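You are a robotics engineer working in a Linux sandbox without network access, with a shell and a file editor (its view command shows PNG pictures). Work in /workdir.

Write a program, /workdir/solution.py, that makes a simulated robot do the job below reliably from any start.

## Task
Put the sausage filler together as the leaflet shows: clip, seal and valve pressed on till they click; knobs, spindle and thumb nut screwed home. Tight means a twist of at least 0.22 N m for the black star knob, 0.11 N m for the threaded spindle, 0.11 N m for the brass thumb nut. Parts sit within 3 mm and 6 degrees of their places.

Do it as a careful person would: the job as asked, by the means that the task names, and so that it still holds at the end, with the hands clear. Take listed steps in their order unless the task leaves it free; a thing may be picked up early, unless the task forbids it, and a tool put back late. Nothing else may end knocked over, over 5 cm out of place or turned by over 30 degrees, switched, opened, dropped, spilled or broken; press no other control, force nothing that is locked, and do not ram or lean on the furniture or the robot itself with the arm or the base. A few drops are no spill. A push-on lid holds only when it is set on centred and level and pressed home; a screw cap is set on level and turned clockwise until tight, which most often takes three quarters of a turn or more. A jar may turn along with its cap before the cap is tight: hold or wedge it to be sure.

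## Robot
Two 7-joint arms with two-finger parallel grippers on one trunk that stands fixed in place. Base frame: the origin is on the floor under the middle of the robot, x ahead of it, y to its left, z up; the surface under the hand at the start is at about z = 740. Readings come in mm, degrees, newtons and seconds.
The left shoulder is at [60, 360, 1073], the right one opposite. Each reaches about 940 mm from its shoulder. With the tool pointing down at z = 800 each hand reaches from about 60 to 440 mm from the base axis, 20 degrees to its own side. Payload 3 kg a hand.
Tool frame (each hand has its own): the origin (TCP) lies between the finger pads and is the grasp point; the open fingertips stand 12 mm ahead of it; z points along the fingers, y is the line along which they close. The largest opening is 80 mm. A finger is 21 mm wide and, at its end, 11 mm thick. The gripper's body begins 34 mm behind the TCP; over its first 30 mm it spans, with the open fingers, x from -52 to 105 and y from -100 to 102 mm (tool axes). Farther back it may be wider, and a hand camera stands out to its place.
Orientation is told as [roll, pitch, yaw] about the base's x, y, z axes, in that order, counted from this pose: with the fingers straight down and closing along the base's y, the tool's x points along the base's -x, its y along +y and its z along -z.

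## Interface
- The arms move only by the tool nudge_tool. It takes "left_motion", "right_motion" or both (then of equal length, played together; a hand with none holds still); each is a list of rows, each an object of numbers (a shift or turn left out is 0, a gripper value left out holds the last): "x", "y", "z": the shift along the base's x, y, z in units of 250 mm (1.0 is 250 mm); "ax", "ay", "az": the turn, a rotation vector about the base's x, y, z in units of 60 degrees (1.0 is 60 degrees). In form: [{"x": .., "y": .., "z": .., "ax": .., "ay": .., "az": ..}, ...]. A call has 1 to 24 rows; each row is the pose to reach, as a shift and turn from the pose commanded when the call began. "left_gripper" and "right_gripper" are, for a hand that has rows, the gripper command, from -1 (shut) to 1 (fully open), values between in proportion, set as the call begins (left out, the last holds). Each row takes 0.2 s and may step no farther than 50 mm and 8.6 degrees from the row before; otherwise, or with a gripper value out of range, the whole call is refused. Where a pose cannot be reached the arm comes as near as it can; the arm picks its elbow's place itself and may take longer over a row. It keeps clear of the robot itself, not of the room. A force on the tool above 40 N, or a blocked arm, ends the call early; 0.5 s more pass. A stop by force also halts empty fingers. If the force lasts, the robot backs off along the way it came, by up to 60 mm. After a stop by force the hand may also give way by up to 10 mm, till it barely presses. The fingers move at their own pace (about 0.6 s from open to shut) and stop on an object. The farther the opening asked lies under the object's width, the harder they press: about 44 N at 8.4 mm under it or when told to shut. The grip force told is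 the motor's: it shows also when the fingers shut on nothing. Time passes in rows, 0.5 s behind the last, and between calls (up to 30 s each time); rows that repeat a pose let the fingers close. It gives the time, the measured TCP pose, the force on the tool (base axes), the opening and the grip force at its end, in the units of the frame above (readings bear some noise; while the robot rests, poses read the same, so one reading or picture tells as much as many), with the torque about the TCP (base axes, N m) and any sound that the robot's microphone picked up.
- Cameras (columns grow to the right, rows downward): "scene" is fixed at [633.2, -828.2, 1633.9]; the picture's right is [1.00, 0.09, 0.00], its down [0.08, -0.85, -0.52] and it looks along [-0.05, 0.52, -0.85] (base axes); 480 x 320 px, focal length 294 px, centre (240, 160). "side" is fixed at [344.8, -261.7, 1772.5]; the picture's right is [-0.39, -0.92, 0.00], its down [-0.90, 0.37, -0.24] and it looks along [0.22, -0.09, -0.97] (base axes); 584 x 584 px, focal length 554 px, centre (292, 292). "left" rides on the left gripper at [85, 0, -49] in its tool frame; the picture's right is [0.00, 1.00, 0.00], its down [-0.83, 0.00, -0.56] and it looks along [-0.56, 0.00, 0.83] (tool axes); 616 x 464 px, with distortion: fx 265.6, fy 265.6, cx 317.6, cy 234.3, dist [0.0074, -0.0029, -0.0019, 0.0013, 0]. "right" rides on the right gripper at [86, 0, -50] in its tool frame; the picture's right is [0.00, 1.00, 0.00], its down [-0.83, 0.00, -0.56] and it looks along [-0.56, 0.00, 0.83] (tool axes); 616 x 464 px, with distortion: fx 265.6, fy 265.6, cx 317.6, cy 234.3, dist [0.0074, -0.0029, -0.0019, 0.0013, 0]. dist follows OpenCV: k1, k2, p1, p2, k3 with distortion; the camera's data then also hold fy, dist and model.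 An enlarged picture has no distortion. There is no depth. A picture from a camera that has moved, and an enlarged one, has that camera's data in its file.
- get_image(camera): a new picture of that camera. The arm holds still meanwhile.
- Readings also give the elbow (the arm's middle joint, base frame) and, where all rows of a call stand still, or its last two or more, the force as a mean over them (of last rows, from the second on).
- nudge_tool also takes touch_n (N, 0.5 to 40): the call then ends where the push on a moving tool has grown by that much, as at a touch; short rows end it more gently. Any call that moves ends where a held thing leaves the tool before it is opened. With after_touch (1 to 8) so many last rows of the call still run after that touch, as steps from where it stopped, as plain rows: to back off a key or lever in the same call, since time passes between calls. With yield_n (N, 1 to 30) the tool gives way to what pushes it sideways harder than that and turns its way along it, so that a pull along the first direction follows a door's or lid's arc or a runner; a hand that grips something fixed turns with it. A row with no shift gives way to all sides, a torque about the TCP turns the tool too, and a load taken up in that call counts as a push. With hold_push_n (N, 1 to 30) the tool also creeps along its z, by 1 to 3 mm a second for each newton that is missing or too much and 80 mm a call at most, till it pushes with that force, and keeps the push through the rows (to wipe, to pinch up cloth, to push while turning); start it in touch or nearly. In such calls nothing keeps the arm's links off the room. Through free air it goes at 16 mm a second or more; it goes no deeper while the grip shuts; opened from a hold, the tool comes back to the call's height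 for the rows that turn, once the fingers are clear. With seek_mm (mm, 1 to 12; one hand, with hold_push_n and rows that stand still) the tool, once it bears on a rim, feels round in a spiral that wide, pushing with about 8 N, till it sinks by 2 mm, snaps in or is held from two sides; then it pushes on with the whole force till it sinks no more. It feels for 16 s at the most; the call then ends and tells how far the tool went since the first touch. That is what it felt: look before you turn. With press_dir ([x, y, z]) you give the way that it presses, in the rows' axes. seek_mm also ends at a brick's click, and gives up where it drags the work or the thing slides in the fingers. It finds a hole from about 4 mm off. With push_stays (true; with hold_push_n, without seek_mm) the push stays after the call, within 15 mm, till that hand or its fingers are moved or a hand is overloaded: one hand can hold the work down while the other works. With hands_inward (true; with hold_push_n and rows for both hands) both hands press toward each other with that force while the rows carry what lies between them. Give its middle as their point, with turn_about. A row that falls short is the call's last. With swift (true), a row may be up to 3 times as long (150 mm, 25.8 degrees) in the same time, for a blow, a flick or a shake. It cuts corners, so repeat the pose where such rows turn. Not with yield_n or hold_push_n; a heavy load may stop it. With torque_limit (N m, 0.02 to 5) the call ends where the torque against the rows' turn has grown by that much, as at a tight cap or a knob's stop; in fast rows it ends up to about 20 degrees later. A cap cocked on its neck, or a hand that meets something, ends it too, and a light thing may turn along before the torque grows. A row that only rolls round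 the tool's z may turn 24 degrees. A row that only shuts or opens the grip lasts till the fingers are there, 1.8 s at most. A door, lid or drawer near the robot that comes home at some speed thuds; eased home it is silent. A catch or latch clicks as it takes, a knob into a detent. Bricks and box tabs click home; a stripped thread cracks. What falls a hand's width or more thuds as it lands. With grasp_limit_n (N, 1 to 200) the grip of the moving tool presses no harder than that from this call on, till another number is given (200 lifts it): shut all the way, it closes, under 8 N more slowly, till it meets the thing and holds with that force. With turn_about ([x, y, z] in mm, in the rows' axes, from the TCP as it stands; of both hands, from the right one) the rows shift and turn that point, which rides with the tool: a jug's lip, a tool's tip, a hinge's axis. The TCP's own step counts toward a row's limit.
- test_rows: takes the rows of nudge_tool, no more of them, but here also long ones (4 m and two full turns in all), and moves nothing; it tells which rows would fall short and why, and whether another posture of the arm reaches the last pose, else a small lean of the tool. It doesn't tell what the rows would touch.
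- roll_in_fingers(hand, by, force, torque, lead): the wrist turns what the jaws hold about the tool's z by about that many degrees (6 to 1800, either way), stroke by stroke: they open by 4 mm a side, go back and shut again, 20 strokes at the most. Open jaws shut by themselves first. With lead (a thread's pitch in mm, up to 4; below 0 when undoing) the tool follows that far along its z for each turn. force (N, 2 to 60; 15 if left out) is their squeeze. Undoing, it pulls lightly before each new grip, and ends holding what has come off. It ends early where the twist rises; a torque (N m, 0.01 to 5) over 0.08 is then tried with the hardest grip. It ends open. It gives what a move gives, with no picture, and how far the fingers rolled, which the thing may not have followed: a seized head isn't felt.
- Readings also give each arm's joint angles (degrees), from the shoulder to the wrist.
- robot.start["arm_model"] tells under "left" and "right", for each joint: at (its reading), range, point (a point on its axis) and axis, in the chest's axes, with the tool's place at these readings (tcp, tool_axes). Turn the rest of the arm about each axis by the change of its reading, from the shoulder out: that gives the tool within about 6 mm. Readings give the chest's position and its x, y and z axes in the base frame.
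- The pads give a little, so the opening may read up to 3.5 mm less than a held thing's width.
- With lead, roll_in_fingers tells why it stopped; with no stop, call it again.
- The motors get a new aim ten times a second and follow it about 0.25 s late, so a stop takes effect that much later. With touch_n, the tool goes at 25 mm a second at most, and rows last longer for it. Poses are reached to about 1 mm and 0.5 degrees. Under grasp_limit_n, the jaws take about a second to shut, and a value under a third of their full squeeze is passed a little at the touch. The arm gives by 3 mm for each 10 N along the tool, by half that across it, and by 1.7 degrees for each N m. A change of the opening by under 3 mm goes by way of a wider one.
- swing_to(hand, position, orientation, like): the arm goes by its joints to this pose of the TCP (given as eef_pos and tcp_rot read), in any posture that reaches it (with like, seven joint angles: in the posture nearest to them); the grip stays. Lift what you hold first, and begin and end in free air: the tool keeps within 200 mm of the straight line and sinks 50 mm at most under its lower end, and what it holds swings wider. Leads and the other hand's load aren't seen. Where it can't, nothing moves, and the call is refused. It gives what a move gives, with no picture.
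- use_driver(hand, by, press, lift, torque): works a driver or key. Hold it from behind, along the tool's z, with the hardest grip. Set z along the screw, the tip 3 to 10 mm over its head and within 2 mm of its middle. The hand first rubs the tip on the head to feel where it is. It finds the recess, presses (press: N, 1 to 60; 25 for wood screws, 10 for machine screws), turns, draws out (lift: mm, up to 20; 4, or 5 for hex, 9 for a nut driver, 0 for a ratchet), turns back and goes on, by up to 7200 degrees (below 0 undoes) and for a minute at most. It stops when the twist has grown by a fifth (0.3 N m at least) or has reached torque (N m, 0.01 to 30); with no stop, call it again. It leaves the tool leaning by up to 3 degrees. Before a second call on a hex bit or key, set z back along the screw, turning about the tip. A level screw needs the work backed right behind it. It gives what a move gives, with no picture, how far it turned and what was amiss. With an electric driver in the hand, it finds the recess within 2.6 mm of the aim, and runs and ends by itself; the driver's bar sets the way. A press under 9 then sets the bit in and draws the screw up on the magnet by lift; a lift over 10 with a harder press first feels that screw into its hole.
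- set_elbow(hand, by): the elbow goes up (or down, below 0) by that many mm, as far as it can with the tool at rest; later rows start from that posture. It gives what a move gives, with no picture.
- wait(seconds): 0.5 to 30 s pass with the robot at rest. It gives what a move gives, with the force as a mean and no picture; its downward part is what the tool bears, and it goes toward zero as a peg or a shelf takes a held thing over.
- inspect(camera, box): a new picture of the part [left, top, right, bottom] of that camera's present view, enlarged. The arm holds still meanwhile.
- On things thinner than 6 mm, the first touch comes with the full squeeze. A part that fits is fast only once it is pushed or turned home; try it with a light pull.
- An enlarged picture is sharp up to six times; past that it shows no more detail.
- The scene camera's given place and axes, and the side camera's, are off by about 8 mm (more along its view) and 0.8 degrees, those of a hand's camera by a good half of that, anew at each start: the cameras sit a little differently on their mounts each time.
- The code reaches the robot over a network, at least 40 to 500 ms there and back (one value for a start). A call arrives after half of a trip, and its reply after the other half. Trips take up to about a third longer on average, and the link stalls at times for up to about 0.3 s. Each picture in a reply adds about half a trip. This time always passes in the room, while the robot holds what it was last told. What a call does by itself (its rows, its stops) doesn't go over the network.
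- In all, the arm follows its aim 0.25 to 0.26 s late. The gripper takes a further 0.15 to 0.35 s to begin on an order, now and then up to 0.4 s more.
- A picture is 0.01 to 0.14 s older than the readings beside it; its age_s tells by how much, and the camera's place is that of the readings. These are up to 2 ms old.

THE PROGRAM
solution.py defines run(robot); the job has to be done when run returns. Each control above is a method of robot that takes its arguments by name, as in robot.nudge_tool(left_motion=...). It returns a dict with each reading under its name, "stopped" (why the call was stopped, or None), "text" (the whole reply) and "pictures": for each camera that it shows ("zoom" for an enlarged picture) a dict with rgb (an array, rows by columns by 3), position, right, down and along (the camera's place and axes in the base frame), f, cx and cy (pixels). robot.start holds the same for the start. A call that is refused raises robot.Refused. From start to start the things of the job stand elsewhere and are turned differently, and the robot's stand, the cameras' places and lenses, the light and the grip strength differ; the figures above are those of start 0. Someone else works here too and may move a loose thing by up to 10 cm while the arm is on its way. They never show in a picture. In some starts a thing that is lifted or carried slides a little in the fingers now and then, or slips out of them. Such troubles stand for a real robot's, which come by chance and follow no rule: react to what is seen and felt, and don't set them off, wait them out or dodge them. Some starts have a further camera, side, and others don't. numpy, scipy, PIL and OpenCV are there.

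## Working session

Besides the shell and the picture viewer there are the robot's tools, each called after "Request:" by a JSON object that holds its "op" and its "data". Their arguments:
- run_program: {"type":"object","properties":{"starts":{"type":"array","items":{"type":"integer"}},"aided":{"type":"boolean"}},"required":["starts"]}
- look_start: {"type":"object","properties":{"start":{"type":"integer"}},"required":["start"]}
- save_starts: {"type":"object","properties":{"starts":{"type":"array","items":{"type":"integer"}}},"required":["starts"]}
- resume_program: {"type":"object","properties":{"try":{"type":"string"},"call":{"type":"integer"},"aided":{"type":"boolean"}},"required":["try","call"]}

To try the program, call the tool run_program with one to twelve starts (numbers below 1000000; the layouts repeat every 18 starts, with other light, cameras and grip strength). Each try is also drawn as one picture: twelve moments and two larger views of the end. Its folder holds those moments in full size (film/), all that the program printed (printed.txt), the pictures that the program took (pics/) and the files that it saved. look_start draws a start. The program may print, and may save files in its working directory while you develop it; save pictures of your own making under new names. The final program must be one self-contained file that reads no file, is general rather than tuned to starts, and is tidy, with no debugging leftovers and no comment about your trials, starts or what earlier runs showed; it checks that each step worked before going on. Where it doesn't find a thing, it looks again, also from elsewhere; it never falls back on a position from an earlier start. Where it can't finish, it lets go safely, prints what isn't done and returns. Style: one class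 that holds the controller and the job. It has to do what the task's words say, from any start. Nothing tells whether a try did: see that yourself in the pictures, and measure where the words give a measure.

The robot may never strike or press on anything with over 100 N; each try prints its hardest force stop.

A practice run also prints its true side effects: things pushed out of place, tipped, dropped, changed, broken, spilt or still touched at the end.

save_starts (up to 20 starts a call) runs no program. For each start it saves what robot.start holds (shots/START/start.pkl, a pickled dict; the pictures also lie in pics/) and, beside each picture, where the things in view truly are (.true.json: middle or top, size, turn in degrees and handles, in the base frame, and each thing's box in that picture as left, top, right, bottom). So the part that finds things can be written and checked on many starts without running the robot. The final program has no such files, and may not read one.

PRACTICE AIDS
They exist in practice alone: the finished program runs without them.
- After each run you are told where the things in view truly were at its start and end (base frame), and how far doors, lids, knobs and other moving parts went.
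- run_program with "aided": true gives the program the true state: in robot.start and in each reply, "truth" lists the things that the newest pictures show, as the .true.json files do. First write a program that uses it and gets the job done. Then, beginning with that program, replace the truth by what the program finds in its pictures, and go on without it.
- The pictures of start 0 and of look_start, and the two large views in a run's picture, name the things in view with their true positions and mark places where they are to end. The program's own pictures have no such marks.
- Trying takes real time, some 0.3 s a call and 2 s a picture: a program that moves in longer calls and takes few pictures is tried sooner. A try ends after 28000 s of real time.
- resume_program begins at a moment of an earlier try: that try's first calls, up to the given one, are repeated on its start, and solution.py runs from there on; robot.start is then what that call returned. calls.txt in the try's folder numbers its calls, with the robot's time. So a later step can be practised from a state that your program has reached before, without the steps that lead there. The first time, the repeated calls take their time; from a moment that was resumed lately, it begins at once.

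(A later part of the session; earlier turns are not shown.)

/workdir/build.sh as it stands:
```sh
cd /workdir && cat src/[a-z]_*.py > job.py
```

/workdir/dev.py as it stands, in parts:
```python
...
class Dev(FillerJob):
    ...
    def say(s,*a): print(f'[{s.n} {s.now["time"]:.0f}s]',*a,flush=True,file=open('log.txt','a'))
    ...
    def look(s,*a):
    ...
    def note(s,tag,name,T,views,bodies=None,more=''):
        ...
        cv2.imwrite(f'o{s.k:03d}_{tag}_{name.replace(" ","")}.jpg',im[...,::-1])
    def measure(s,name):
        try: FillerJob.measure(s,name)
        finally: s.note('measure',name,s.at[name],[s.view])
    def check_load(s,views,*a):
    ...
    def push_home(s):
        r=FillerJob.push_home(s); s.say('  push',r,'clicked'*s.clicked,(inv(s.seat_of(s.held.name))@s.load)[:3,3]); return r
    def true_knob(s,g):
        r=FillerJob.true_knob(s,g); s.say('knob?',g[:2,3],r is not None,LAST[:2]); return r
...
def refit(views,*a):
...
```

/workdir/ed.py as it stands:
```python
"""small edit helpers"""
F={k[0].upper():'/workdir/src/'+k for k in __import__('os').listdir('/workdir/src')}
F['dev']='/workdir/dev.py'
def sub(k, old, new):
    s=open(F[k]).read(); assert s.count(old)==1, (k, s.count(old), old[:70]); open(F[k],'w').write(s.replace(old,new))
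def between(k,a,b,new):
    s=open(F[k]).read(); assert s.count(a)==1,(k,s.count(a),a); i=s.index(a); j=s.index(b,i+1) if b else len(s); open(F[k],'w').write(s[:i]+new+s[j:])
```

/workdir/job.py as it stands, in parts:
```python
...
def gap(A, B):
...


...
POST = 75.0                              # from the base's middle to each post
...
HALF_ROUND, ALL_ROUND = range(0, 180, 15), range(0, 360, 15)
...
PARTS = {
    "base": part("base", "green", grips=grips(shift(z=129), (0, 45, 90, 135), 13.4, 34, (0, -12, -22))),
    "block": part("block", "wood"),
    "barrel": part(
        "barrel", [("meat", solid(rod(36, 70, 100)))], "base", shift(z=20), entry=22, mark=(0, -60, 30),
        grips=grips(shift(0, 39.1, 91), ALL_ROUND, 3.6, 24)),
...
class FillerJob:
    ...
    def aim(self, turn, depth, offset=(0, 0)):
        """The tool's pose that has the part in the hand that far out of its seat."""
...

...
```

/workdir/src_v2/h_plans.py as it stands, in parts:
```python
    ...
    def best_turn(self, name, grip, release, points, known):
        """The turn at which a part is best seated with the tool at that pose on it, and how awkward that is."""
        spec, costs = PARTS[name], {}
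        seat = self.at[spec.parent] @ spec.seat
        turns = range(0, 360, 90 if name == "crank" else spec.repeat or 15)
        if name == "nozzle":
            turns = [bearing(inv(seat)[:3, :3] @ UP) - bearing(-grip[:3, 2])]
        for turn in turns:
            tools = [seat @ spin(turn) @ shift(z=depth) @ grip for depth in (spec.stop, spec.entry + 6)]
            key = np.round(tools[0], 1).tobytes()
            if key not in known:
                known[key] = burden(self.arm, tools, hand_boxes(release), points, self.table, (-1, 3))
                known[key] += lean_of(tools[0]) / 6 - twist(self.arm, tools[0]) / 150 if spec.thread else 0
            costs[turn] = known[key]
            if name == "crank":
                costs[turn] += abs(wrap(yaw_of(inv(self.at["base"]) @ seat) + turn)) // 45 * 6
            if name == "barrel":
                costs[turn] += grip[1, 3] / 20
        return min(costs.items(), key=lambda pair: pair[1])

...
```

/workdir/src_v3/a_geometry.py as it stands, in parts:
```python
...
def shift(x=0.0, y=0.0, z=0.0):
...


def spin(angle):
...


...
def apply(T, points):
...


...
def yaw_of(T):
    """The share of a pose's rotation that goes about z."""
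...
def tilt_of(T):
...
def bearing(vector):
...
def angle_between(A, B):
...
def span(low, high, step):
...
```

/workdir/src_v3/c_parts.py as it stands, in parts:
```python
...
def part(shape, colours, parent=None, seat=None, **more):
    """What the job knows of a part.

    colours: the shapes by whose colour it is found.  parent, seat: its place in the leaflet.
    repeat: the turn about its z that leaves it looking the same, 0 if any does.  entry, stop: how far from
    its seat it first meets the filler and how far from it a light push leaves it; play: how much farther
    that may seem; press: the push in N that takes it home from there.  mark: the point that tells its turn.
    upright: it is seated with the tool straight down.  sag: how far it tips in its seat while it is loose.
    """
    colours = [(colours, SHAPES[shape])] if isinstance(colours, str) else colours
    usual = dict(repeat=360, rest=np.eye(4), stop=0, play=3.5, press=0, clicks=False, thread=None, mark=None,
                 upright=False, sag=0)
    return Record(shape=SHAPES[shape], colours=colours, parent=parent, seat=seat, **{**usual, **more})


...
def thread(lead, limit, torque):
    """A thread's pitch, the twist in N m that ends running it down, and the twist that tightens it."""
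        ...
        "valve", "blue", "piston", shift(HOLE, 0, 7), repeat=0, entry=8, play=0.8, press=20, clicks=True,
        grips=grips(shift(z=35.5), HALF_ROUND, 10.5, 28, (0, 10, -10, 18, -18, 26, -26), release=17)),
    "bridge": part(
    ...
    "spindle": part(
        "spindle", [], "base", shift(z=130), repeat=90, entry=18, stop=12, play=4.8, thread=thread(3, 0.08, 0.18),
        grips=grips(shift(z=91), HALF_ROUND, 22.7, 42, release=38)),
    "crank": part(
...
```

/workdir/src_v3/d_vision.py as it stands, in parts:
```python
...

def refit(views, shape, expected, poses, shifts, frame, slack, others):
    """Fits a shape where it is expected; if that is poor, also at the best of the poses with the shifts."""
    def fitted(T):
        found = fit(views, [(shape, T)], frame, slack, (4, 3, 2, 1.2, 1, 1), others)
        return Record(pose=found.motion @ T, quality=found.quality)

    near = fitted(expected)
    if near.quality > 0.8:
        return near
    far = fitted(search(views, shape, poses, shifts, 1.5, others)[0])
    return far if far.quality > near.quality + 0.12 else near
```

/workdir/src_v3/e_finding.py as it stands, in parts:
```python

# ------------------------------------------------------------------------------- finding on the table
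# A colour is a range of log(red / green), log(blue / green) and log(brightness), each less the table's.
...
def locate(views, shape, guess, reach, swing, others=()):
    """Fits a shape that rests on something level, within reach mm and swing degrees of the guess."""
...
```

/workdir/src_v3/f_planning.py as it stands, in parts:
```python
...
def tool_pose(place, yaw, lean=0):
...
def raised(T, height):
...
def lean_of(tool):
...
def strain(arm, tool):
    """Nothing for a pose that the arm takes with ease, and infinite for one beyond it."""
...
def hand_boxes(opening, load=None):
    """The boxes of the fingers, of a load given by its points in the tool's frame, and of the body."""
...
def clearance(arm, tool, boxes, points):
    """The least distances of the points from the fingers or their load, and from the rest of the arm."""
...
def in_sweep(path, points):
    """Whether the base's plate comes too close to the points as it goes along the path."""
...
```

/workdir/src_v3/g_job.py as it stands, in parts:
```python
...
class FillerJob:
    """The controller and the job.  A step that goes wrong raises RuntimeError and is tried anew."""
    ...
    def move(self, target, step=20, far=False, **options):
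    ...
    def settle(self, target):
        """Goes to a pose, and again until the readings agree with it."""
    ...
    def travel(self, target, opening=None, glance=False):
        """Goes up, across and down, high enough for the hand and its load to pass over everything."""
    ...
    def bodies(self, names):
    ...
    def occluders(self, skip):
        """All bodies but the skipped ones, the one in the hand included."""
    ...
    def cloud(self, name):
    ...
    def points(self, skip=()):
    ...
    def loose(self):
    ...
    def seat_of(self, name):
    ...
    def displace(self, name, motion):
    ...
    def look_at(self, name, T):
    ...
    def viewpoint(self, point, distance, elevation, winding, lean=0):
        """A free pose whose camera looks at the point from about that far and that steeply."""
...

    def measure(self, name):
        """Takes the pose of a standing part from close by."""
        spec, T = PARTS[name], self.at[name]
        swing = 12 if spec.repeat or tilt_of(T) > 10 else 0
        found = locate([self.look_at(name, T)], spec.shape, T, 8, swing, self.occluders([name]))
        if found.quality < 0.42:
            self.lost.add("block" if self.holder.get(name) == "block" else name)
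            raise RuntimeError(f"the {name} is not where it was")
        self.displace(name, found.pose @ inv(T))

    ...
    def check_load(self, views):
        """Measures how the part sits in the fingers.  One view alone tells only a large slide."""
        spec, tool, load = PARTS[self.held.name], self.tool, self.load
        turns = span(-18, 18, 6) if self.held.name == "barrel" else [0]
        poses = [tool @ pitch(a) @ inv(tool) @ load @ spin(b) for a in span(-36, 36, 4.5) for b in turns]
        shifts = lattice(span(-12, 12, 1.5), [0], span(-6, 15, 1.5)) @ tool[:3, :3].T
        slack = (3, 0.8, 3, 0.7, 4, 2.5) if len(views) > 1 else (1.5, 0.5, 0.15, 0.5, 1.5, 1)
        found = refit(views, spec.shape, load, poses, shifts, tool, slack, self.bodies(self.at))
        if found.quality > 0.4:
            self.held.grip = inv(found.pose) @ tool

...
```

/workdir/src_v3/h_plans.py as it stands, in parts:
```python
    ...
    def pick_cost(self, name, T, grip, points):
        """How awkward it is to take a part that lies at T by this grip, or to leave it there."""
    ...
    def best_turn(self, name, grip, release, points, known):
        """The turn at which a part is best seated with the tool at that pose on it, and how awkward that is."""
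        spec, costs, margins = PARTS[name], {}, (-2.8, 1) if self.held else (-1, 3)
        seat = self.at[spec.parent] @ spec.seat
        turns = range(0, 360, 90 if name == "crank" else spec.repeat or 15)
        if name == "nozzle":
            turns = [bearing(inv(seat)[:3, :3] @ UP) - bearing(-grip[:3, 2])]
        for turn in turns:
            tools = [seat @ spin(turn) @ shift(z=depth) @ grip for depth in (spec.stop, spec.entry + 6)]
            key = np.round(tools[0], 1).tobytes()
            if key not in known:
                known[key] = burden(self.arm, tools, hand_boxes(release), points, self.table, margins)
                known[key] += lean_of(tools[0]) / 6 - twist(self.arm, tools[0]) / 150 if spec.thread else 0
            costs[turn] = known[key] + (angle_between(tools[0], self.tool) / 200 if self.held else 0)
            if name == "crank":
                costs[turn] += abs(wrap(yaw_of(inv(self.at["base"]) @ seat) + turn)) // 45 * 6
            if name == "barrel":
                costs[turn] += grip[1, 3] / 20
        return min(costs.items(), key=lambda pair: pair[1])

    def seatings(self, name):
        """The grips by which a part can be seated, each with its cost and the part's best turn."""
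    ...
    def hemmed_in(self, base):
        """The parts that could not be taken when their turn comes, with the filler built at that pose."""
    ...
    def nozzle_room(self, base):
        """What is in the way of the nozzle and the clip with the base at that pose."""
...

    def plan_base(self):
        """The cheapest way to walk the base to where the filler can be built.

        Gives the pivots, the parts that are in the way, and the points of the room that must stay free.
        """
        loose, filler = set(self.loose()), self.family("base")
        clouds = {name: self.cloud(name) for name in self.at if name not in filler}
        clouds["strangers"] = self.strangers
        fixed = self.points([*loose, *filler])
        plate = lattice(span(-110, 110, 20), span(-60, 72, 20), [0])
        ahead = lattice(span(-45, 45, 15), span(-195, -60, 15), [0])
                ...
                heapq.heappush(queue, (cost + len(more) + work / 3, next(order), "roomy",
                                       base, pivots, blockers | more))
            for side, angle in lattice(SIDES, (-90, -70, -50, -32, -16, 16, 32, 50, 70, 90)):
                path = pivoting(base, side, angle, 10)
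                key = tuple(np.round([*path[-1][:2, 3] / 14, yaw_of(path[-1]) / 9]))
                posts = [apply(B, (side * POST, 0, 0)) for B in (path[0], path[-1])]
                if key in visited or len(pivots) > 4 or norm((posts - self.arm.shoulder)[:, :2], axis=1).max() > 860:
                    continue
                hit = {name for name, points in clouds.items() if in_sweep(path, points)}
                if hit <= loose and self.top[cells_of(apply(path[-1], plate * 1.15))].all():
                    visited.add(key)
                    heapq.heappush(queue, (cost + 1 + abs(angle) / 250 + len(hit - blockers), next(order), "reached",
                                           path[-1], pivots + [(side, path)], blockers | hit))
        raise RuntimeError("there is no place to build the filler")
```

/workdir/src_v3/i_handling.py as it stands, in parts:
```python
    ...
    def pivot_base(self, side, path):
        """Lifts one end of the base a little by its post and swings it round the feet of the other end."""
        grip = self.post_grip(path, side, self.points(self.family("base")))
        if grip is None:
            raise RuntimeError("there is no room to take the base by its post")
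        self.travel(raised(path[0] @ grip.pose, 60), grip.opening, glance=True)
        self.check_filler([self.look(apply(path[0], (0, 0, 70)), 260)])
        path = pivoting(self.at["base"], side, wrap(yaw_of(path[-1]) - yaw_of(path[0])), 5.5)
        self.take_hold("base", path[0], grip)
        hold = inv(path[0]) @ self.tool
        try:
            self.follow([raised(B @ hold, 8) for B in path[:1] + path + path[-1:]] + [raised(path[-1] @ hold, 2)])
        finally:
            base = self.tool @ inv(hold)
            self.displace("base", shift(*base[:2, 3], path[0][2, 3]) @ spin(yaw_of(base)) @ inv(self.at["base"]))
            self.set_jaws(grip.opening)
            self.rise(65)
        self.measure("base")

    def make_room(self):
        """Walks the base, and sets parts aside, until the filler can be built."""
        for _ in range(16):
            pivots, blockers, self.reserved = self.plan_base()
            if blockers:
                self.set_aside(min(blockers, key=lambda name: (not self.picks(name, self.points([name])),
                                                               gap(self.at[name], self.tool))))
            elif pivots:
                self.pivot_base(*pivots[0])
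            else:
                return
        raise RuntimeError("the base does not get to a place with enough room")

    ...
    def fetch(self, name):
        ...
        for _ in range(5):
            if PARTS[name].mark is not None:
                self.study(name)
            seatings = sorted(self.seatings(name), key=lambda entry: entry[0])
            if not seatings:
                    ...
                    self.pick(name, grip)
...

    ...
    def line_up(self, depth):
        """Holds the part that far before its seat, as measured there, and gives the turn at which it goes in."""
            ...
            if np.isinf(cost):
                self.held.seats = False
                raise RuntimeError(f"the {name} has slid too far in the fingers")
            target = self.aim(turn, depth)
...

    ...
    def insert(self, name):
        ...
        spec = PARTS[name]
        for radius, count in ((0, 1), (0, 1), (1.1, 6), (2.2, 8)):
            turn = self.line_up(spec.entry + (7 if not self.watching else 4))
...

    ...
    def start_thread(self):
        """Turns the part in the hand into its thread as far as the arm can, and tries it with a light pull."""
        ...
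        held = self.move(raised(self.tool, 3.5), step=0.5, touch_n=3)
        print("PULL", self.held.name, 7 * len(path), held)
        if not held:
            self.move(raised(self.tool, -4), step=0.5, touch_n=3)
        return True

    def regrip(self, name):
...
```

```bash
cd /workdir && grep -n "pivot\|set down\|=====\|TROUBLE\|measure base" runs/032_start6/log.txt | head -50 | cut -c1-170; cat rep.py; ls runs/032_start6/state*
```

```text
19:[39 102s] ===== barrel real 140s
23:[51 126s] set down [625.   36.5 740. ]
27:[60 138s] pivot 1.0 [ 611.8 -261.6] -2
29:[73 162s]   #6 measure base [ 614.4 -261.8  740. ] q0.96 err [ 0.6 -0.3 -0. ] yaw 0.3 tilt 0.0/0 
30:[73 162s] pivot 1.0 [ 608.5 -284.8] -19
32:[89 185s]   #8 measure base [ 607.7 -285.6  740. ] q0.95 err [ 0.3  0.6 -0. ] yaw 0.3 tilt 0.0/0 
33:[89 185s] pivot 1.0 [ 613.2 -262.5] -2
35:[103 206s]   #10 measure base [ 614.3 -263.4  740. ] q0.95 err [ 0.6 -1.  -0. ] yaw 0.2 tilt 0.0/0 
36:[103 206s] pivot 1.0 [ 608.4 -286.4] -19
38:[117 227s]   #12 measure base [ 609.1 -287.3  740. ] q0.96 err [ 0.8 -0.  -0. ] yaw -0.1 tilt 0.0/0 
39:[117 227s] pivot -1.0 [ 606.5 -310.8] -2
41:[134 252s]   #14 measure base [ 602.1 -311.4  740. ] q0.86 err [-0.7  0.1 -0. ] yaw -0.5 tilt 0.0/0 
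42:[134 252s] pivot 1.0 [ 601.3 -287.7] 14
44:[146 272s]   #16 measure base [ 606.1 -286.4  740. ] q0.94 err [-0.2 -1.1 -0. ] yaw -0.6 tilt 0.0/0 
45:[146 272s] pivot -1.0 [ 605.2 -239.5] -19
47:[163 298s]   #18 measure base [ 602.1 -235.7  740. ] q0.90 err [-1.2  0.5 -0. ] yaw -0.1 tilt 0.0/0 
48:[163 298s] pivot 1.0 [ 573.3 -272.8] -50
50:[176 320s]   #20 measure base [ 575.9 -280.   740. ] q0.96 err [ 1.1 -1.4 -0. ] yaw -0.4 tilt 0.0/0 
64:[221 406s] ===== nozzle real 406s
79:[261 479s] ===== clip real 465s
88:[295 548s] ===== piston real 523s
102:[339 637s] ===== seal real 593s
113:[374 706s] ===== valve real 651s
241:[559 1037s] !!!!! TROUBLE the valve does not go in
242:[562 1048s] ===== valve real 996s
243:[562 1048s] set down [ 625. -100.  740.]
258:[606 1127s] ===== bridge real 1057s
270:[642 1192s] ===== knob 1 real 1106s
288:[721 1378s] ===== knob 2 real 1249s
306:[803 1551s] ===== spindle real 1387s
322:[869 1693s] ===== crank real 1494s
334:[908 1759s] ===== nut real 1538s
"""rep.py RUNPREFIX: compact report: per part, pushes and review"""
import sys,glob,re
for d in sorted(sum([glob.glob(f'/workdir/runs/{a}*') for a in sys.argv[1:]],[])):
    out=[];cur=None
    try: L=open(d+'/log.txt').read().split('\n')
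    except OSError: continue
    for l in L:
        if '=====' in l:
            n=l.split('===== ')[1].split(' real')[0]
            if n!=cur: out.append('| '+n[:4]+n[4:].strip('abcdefghijklmnopqrstuvwxyz').strip()); cur=n
        elif '  push ' in l: out.append('+' if 'True' in l else 'x')
        elif ' review ' in l: out.append('r'+l.split('off ')[-1]+'/'+re.search(r' q(\S+)',l)[1][1:])
        elif 'TROUBLE' in l or 'IN RECOVERY' in l: out.append('!!'+l.split(']')[0][1:].split()[0]+':'+l.split('!!!!! ')[1].replace('TROUBLE ','')+'!!')
        elif 'pivot' in l: out.append('pv')
        elif 'set down' in l: out.append('sd')
        elif 'SEARCH' in l: out.append('S'+l.split('SEARCH ')[1])
        elif 'NO SIDE' in l: out.append('NOSIDE')
        elif re.search(r'pick .* left',l): out.append('LEFT')
        elif ' load' in l and 'slid' in l:
            v=[float(x) for x in re.findall(r'-?\d+\.?\d*',l.split('slid')[1])]
            if max(map(abs,v[:3]))>2.5 or max(map(abs,v[3:]))>4: out.append(f'~{max(map(abs,v[:3])):.0f}/{max(map(abs,v[3:])):.0f}')
    print(d.split('/')[-1],' '.join(out),L[-2][-60:] if 'cpu' in L[-2] else 'RUNNING')
runs/032_start6/state_221_nozzle.pkl
runs/032_start6/state_261_clip.pkl
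runs/032_start6/state_295_piston.pkl
runs/032_start6/state_339_seal.pkl
runs/032_start6/state_374_valve.pkl
runs/032_start6/state_39_barrel.pkl
runs/032_start6/state_39_survey.pkl
runs/032_start6/state_559_trouble.pkl
runs/032_start6/state_562_valve.pkl
runs/032_start6/state_606_bridge.pkl
runs/032_start6/state_642_knob1.pkl
runs/032_start6/state_721_knob2.pkl
runs/032_start6/state_803_spindle.pkl
runs/032_start6/state_869_crank.pkl
runs/032_start6/state_908_nut.pkl
```

```bash
cd /workdir && cat > t8.py <<'E'
from dev import *
s=Dev(None,'runs/032_start6/state_221_nozzle.pkl')
s0=Dev(None,'runs/032_start6/state_39_survey.pkl')
for n in s0.at:
    if n not in('base','barrel'): print(n, s0.at[n][:2,3], s.at[n][:2,3]); s0.at[n]=s.at[n]
for x,y,a in ((611.8,-261.6,-2),(614.4,-261.8,-2),(608.5,-284.8,-19),(607.7,-285.6,-19),(613.2,-262.5,-2),(614.3,-263.4,-2),(606.5,-310.8,-2),(602.1,-311.4,-2),(601.3,-287.7,14),(606.1,-286.4,14),(605.2,-239.5,-19),(573.3,-272.8,-50)):
    B=shift(x,y,740)@spin(a)
    heading = bearing(B[:3, 3] - s0.arm.shoulder) - yaw_of(B)
    work = max(strain(s0.arm, B @ tool_pose(point, heading)) for point in ((POST, 0, 225), (-POST, 0, 225), (0, 0, 310)))
    print(x,y,a,work,s0.nozzle_room(B),s0.hemmed_in(B))
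E
python t8.py
```

```text
block [ 597.7 -428. ] [ 597.7 -428. ]
valve [ 567.8 -429.9] [ 567.8 -429.9]
spindle [ 619.7 -426.5] [ 619.7 -426.5]
piston [702.7 203.8] [702.7 203.8]
seal [469.3 149.7] [469.3 149.7]
bridge [ 661.2 -553.9] [ 661.2 -553.9]
nozzle [ 408.2 -154.9] [ 408.2 -154.9]
crank [ 359.8 -328. ] [ 359.8 -328. ]
clip [511.7  -9.3] [511.7  -9.3]
nut [ 405.5 -413.2] [ 405.5 -413.2]
knob 1 [ 400.6 -501.1] [ 400.6 -501.1]
knob 2 [ 512.8 -103.8] [ 512.8 -103.8]
611.8 -261.6 -2 0 {'spindle', 'block'} set()
614.4 -261.8 -2 0 {'spindle', 'block'} set()
608.5 -284.8 -19 0 {'valve', 'spindle', 'block'} set()
607.7 -285.6 -19 0 {'valve', 'spindle', 'block'} set()
613.2 -262.5 -2 0 {'spindle', 'block'} set()
614.3 -263.4 -2 0 {'spindle', 'block'} set()
606.5 -310.8 -2 0 {'valve', 'spindle', 'block'} set()
602.1 -311.4 -2 0 {'valve', 'spindle', 'block'} set()
601.3 -287.7 14 0 {'spindle', 'block'} set()
606.1 -286.4 14 0 {'spindle', 'block'} set()
605.2 -239.5 -19 0 {'valve', 'spindle', 'block'} set()
573.3 -272.8 -50 0 set() set()
```

```bash
cd /workdir && cat > e1.py <<'E'
from ed import *
# 1 pull test
sub('I','''        print("PULL", self.held.name, 7 * len(path), held)
''','')
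sub('I','''            self.move(raised(self.tool, -4), step=0.5, touch_n=3)
        return True
''','''            self.move(raised(self.tool, -4), step=0.5, touch_n=3)
        return held
''')
# 2 valve
sub('C','''        grips=grips(shift(z=35.5), HALF_ROUND, 10.5, 28, (0, 10, -10, 18, -18, 26, -26), release=17)),''',
'''        margin=2, grips=grips(shift(3, 0, 35.5), ALL_ROUND, 10.5, 28, (0, 10, -10, 18, -18, 26, -26), release=17)),''')
sub('C','''    upright: it is seated with the tool straight down.  sag: how far it tips in its seat while it is loose.
''','''    upright: it is seated with the tool straight down.  margin: the room that the fingers need at its seat.
    sag: how far it tips in its seat while it is loose.
''')
sub('C','upright=False, sag=0)','upright=False, margin=-1, sag=0)')
sub('H','''        spec, costs, margins = PARTS[name], {}, (-2.8, 1) if self.held else (-1, 3)
''','''        spec, costs = PARTS[name], {}
        margins = np.array([spec.margin, 3]) - 1.8 * bool(self.held)
''')
# 3 barrel
sub('D','''def refit(views, shape, expected, poses, shifts, frame, slack, others):
    """Fits a shape where it is expected; if that is poor, also at the best of the poses with the shifts."""
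''','''def refit(views, shape, expected, poses, shifts, frame, slack, others, lead=0.12):
    """Fits a shape where it is expected, unless one of the poses with a shift fits better by that lead."""
''')
sub('D','near.quality > 0.8:','near.quality > 1 - 1.7 * lead:')
sub('D','near.quality + 0.12 else','near.quality + lead else')
sub('G','''        turns = span(-18, 18, 6) if self.held.name == "barrel" else [0]
''','''        turns, lead = (span(-18, 18, 6), 0.06) if self.held.name == "barrel" else ([0], 0.12)
''')
sub('G','slack, self.bodies(self.at))\n        if found.quality > 0.4:','slack, self.bodies(self.at), lead)\n        if found.quality > 0.4:')
between('G','    def measure(self, name):','    # ----------------------------------------------------------------------------','''    def measure(self, name, reach=8, closely=False):
        """Takes the pose of a standing part from close by.  The turn of a marked part is taken only closely."""
        spec, T = PARTS[name], self.at[name]
        views = [self.look_at(name, T)] + ([self.look(apply(T, spec.mark), 55)] if closely else [])
        swing = 15 if closely else 12 if spec.mark is None and (spec.repeat or tilt_of(T) > 10) else 0
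        found = locate(views, spec.shape, T, reach, swing, self.occluders([name]))
        if found.quality < 0.42:
            self.lost.add("block" if self.holder.get(name) == "block" else name)
            raise RuntimeError(f"the {name} is not where it was")
        self.displace(name, found.pose @ inv(T))

    def study(self, name):
        """Measures a part from the side on which the mark that tells its turn is best seen."""
        middle, mark = self.cloud(name).mean(0), apply(self.at[name], PARTS[name].mark)
        views = [self.viewpoint((middle + mark) / 2, 200, 62, winding) for winding in range(-130, 131, 26)]
        self.travel(min(views, key=lambda T: norm(((T @ self.arm.mount)[:3, 3] - mark) * (1, 1, 0.5))
                        + angle_between(T, self.tool) / 30), 80)
        self.measure(name, closely=True)

''')
sub('C','''repeat=90, entry=18, stop=12, play=4.8, thread=thread(3, 0.08, 0.18),
        grips=''','''repeat=90, entry=18, stop=12, play=4.8, thread=thread(3, 0.08, 0.18),
        mark=(0, 0, 101), grips=''')
sub('I','''            if PARTS[name].mark is not None:
                self.study(name)
            seatings''','''            if PARTS[name].mark is not None and not PARTS[name].thread:
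                self.study(name)
            seatings''')
# 4 crank wiggles
between('I','        for radius, count in ((0, 1), (0, 1), (1.1, 6), (2.2, 8)):','        self.held.seats = False\n        raise RuntimeError(f"the {name} does not go in")','''        wiggles = (0, 5, -5, 10, -10) if name == "crank" else (0,)
        for radius, count in ((0, 1), (0, len(wiggles)), (1.1, 6), (2.2, 8)):
            turn = self.line_up(spec.entry + (7 if not self.watching else 4))
            for k in range(count):
                offset, wiggle = apply(spin(360 * k / count), (radius, 0, 0))[:2], wiggles[:3 if radius else 5][k % count % len(wiggles[:3 if radius else 5])]
                self.settle(self.aim(turn + wiggle, spec.entry + 4, offset))
                if self.push_home():
                    return self.seat_of(name) @ spin(turn + wiggle)
''')
sub('I','''        wiggles = (0, 5, -5, 10, -10) if name == "crank" else (0,)
        for radius, count in ((0, 1), (0, len(wiggles)), (1.1, 6), (2.2, 8)):
            turn = self.line_up(spec.entry + (7 if not self.watching else 4))
            for k in range(count):
                offset, wiggle = apply(spin(360 * k / count), (radius, 0, 0))[:2], wiggles[:3 if radius else 5][k % count % len(wiggles[:3 if radius else 5])]
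''','''        wiggles = (0, 5, -5, 10, -10) if name == "crank" else (0,)
        for radius, count in ((0, 1), (0, len(wiggles)), (1.1, 6), (2.2, 8)):
            turn = self.line_up(spec.entry + (7 if not self.watching else 4))
            for angle, wiggle in zip(np.arange(count) * 360 / count, itertools.cycle(wiggles[:3 if radius else 5])):
                offset = apply(spin(angle), (radius, 0, 0))[:2]
''')
# 5 pivots
sub('H','    def plan_base(self):\n        """The cheapest way to walk the base to where the filler can be built.\n','    def plan_base(self, stations):\n        """The cheapest way to walk the base to where the filler can be built, not by its former stations.\n')
sub('H','''                hit = {name for name, points in clouds.items() if in_sweep(path, points)}
''','''                if any(gap(path[-1], B) < 12 and angle_between(path[-1], B) < 6 for B in stations):
                    continue
                hit = {name for name, points in clouds.items() if in_sweep(path, points)}
''')
sub('I','''        for _ in range(16):
            pivots, blockers, self.reserved = self.plan_base()
''','''        stations = []
        for _ in range(20):
            pivots, blockers, self.reserved = self.plan_base(stations)
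''')
sub('I','''            elif pivots:
                self.pivot_base''','''            elif pivots:
                stations.append(self.at["base"])
                self.pivot_base''')
sub('I','        self.measure("base")\n','        self.measure("base", reach=22)\n')
sub('dev','''    def measure(s,name):
        try: FillerJob.measure(s,name)
        finally: s.note('measure',name,s.at[name],[s.view])''','''    def measure(s,name,*a,**k):
        try: FillerJob.measure(s,name,*a,**k)
        finally: s.note('study' if k.get('closely') else 'measure',name,s.at[name],[s.view])''')
sub('dev','''    def true_knob(s,g):''','''    def start_thread(s):
        r=FillerJob.start_thread(s); s.say('  pull',r); return r
    def true_knob(s,g):''')
E
python e1.py && sh build.sh && cat > t9.py <<'E'
from dev import *
import glob
for f in sorted(glob.glob('runs/03[12]_*/state_*_valve.pkl')):
    s=Dev(None,f)
    if s.held or 'valve' not in s.at: continue
    t=time.time()
    se=s.seatings('valve'); pts=s.points(['valve'])
    o=sorted([(c+s.pick_cost('valve',s.at['valve'],g,pts),i) for i,(c,g,t_) in enumerate(se)])
    c,g,turn=se[o[0][1]]
    tool=s.seat_of('valve')@spin(turn)@g.pose
    print(f,len(se),sum(np.isfinite(a) for a,_ in o),round(o[0][0],1),round(lean_of(tool)),np.array(clearance(s.arm,tool,hand_boxes(17),pts)),f'{time.time()-t:.1f}s')
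E
python t9.py; cat sol_full.py
```

```text
runs/031_start0/state_304_valve.pkl 96 4 15.1 18 [2.3 4.3] 1.9s
runs/031_start12/state_309_valve.pkl 48 9 13.3 10 [2.  4.7] 1.3s
runs/031_start5/state_367_valve.pkl 96 19 12.6 10 [2.  5.5] 1.4s
runs/032_start1/state_299_valve.pkl 96 18 14.7 10 [2.  4.3] 1.4s
runs/032_start10/state_265_valve.pkl 48 10 15.9 10 [2.  3.1] 1.2s
runs/032_start11/state_312_valve.pkl 96 21 12.4 18 [2.  5.6] 1.5s
runs/032_start13/state_230_valve.pkl 48 7 14.0 10 [2.  4.3] 1.1s
runs/032_start14/state_369_valve.pkl 144 27 13.4 10 [2.  4.6] 1.4s
runs/032_start16/state_296_valve.pkl 48 3 15.1 10 [2.  5.5] 1.2s
import os
os.environ['OMP_NUM_THREADS']=os.environ['OPENBLAS_NUM_THREADS']='1'
import sys; sys.path.insert(0,'/workdir')
from dev import *
def run(robot):
    j=Dev(robot)
    try: j.run()
    except Exception: traceback.print_exc(file=sys.stdout); j.dump_clean('fail')
    j.say('real',time.time()-j.t0,'cpu',time.process_time())Traceback (most recent call last):
  File "/workdir/t9.py", line 9, in <module>
    c,g,turn=se[o[0][1]]
                ~^^^
IndexError: list index out of range
```

```bash
cd /workdir && cat > t9.py <<'E'
from dev import *
import glob,sys
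V=PARTS['valve']
for off,z,m in ((0,35.5,0.8),(2,36,1),(3,36.5,1.3)):
  V.grips=grips(shift(off, 0, z), ALL_ROUND if off else HALF_ROUND, 10.5, 28, (0, 10, -10, 18, -18, 26, -26), release=17); V.margin=m
  print('---',off,z,m)
  for f in sorted(glob.glob('runs/03[12]_*/state_*_valve.pkl')):
    s=Dev(None,f)
    if s.held or 'valve' not in s.at: continue
    se=s.seatings('valve'); pts=s.points(['valve'])
    o=sorted([(c+s.pick_cost('valve',s.at['valve'],g,pts),i) for i,(c,g,t_) in enumerate(se)])
    if not o: print(f[5:16],'none'); continue
    c,g,turn=se[o[0][1]]
    tool=s.seat_of('valve')@spin(turn)@g.pose
    print(f[5:16],len(se),sum(np.isfinite(a) for a,_ in o),round(o[0][0],1),round(lean_of(tool)),np.array(clearance(s.arm,tool,hand_boxes(17),pts)),end=' | ')
  print()
E
python t9.py
```

```text
--- 0 35.5 0.8
031_start0/ 96 5 10.8 18 [ 1.2 11.7] | 031_start12 96 19 10.2 18 [ 1.2 10.8] | 031_start5/ 144 28 9.7 18 [ 1.2 13.3] | 032_start1/ 96 16 10.8 18 [ 1.2 12.4] | 032_start10 96 21 10.4 18 [1.2 9.9] | 032_start11 144 31 9.6 18 [ 1.2 14.8] | 032_start13 96 16 10.3 18 [ 1.2 11. ] | 032_start14 96 17 9.9 18 [ 1.2 12.6] | 032_start16 48 5 12.8 18 [ 1.2 10.2] | 032_start2/ 48 1 11.8 10 [1.2 8.5] | 032_start3/ 96 19 10.3 18 [ 1.2 11. ] | 032_start6/ 48 3 14.7 10 [1.2 9.1] | 032_start7/ 96 19 9.8 18 [ 1.2 12.7] | 032_start8/ 168 30 9.7 18 [ 1.2 13.3] | 032_start9/ 96 17 10.1 18 [ 1.2 11.3] | 
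--- 2 36 1
031_start0/ 336 21 10.6 18 [ 1.8 13.4] | 031_start12 240 48 9.7 18 [ 1.8 12.5] | 031_start5/ 288 50 9.8 18 [ 1.4 15. ] | 032_start1/ 216 36 10.7 18 [ 1.5 14.2] | 032_start10 240 52 10.1 18 [ 1.5 11.6] | 032_start11 240 45 10.2 18 [ 1.1 13.8] | 032_start13 240 35 10.0 18 [ 1.6 12.7] | 032_start14 288 56 10.0 18 [ 1.3 14.3] | 032_start16 144 21 12.3 18 [ 1.9 11.9] | 032_start2/ 96 2 13.4 10 [1.6 7.8] | 032_start3/ 240 45 9.9 18 [ 1.5 12.7] | 032_start6/ 144 12 10.5 26 [1.6 9.2] | 032_start7/ 264 60 9.6 18 [ 1.7 14.1] | 032_start8/ 288 50 8.9 18 [ 2.5 15. ] | 032_start9/ 240 41 9.7 18 [ 1.7 13. ] | 
--- 3 36.5 1.3
031_start0/ 336 19 10.9 18 [ 1.9 14. ] | 031_start12 288 55 9.8 18 [ 2.  13.6] | 031_start5/ 240 35 10.1 18 [ 1.5 15.6] | 032_start1/ 192 27 11.0 18 [ 1.7 14. ] | 032_start10 192 31 10.3 18 [ 1.7 12.1] | 032_start11 240 40 10.6 10 [1.6 9.1] | 032_start13 288 41 10.1 18 [ 1.8 13.7] | 032_start14 240 36 10.3 18 [ 1.4 14.4] | 032_start16 144 16 11.9 26 [1.5 6. ] | 032_start2/ 168 4 11.9 10 [ 1.3 15.9] | 032_start3/ 240 40 10.1 18 [ 1.7 13.7] | 032_start6/ 144 7 13.2 10 [ 1.4 16.7] | 032_start7/ 216 40 9.9 18 [ 1.8 13.8] | 032_start8/ 288 46 9.0 18 [ 2.6 16. ] | 032_start9/ 240 37 9.7 10 [ 1.5 19.7] | 
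```

```bash
cd /workdir && python - <<'E'
from ed import *
sub('C','margin=2, grips=grips(shift(3, 0, 35.5), ALL_ROUND','margin=1, grips=grips(shift(2, 0, 36), ALL_ROUND')
E
sh build.sh && python -c "import dev" && cp sol_full.py solution.py && python -m pyflakes job.py 2>&1 | head
```

```text
python3.13: No module named pyflakes
```

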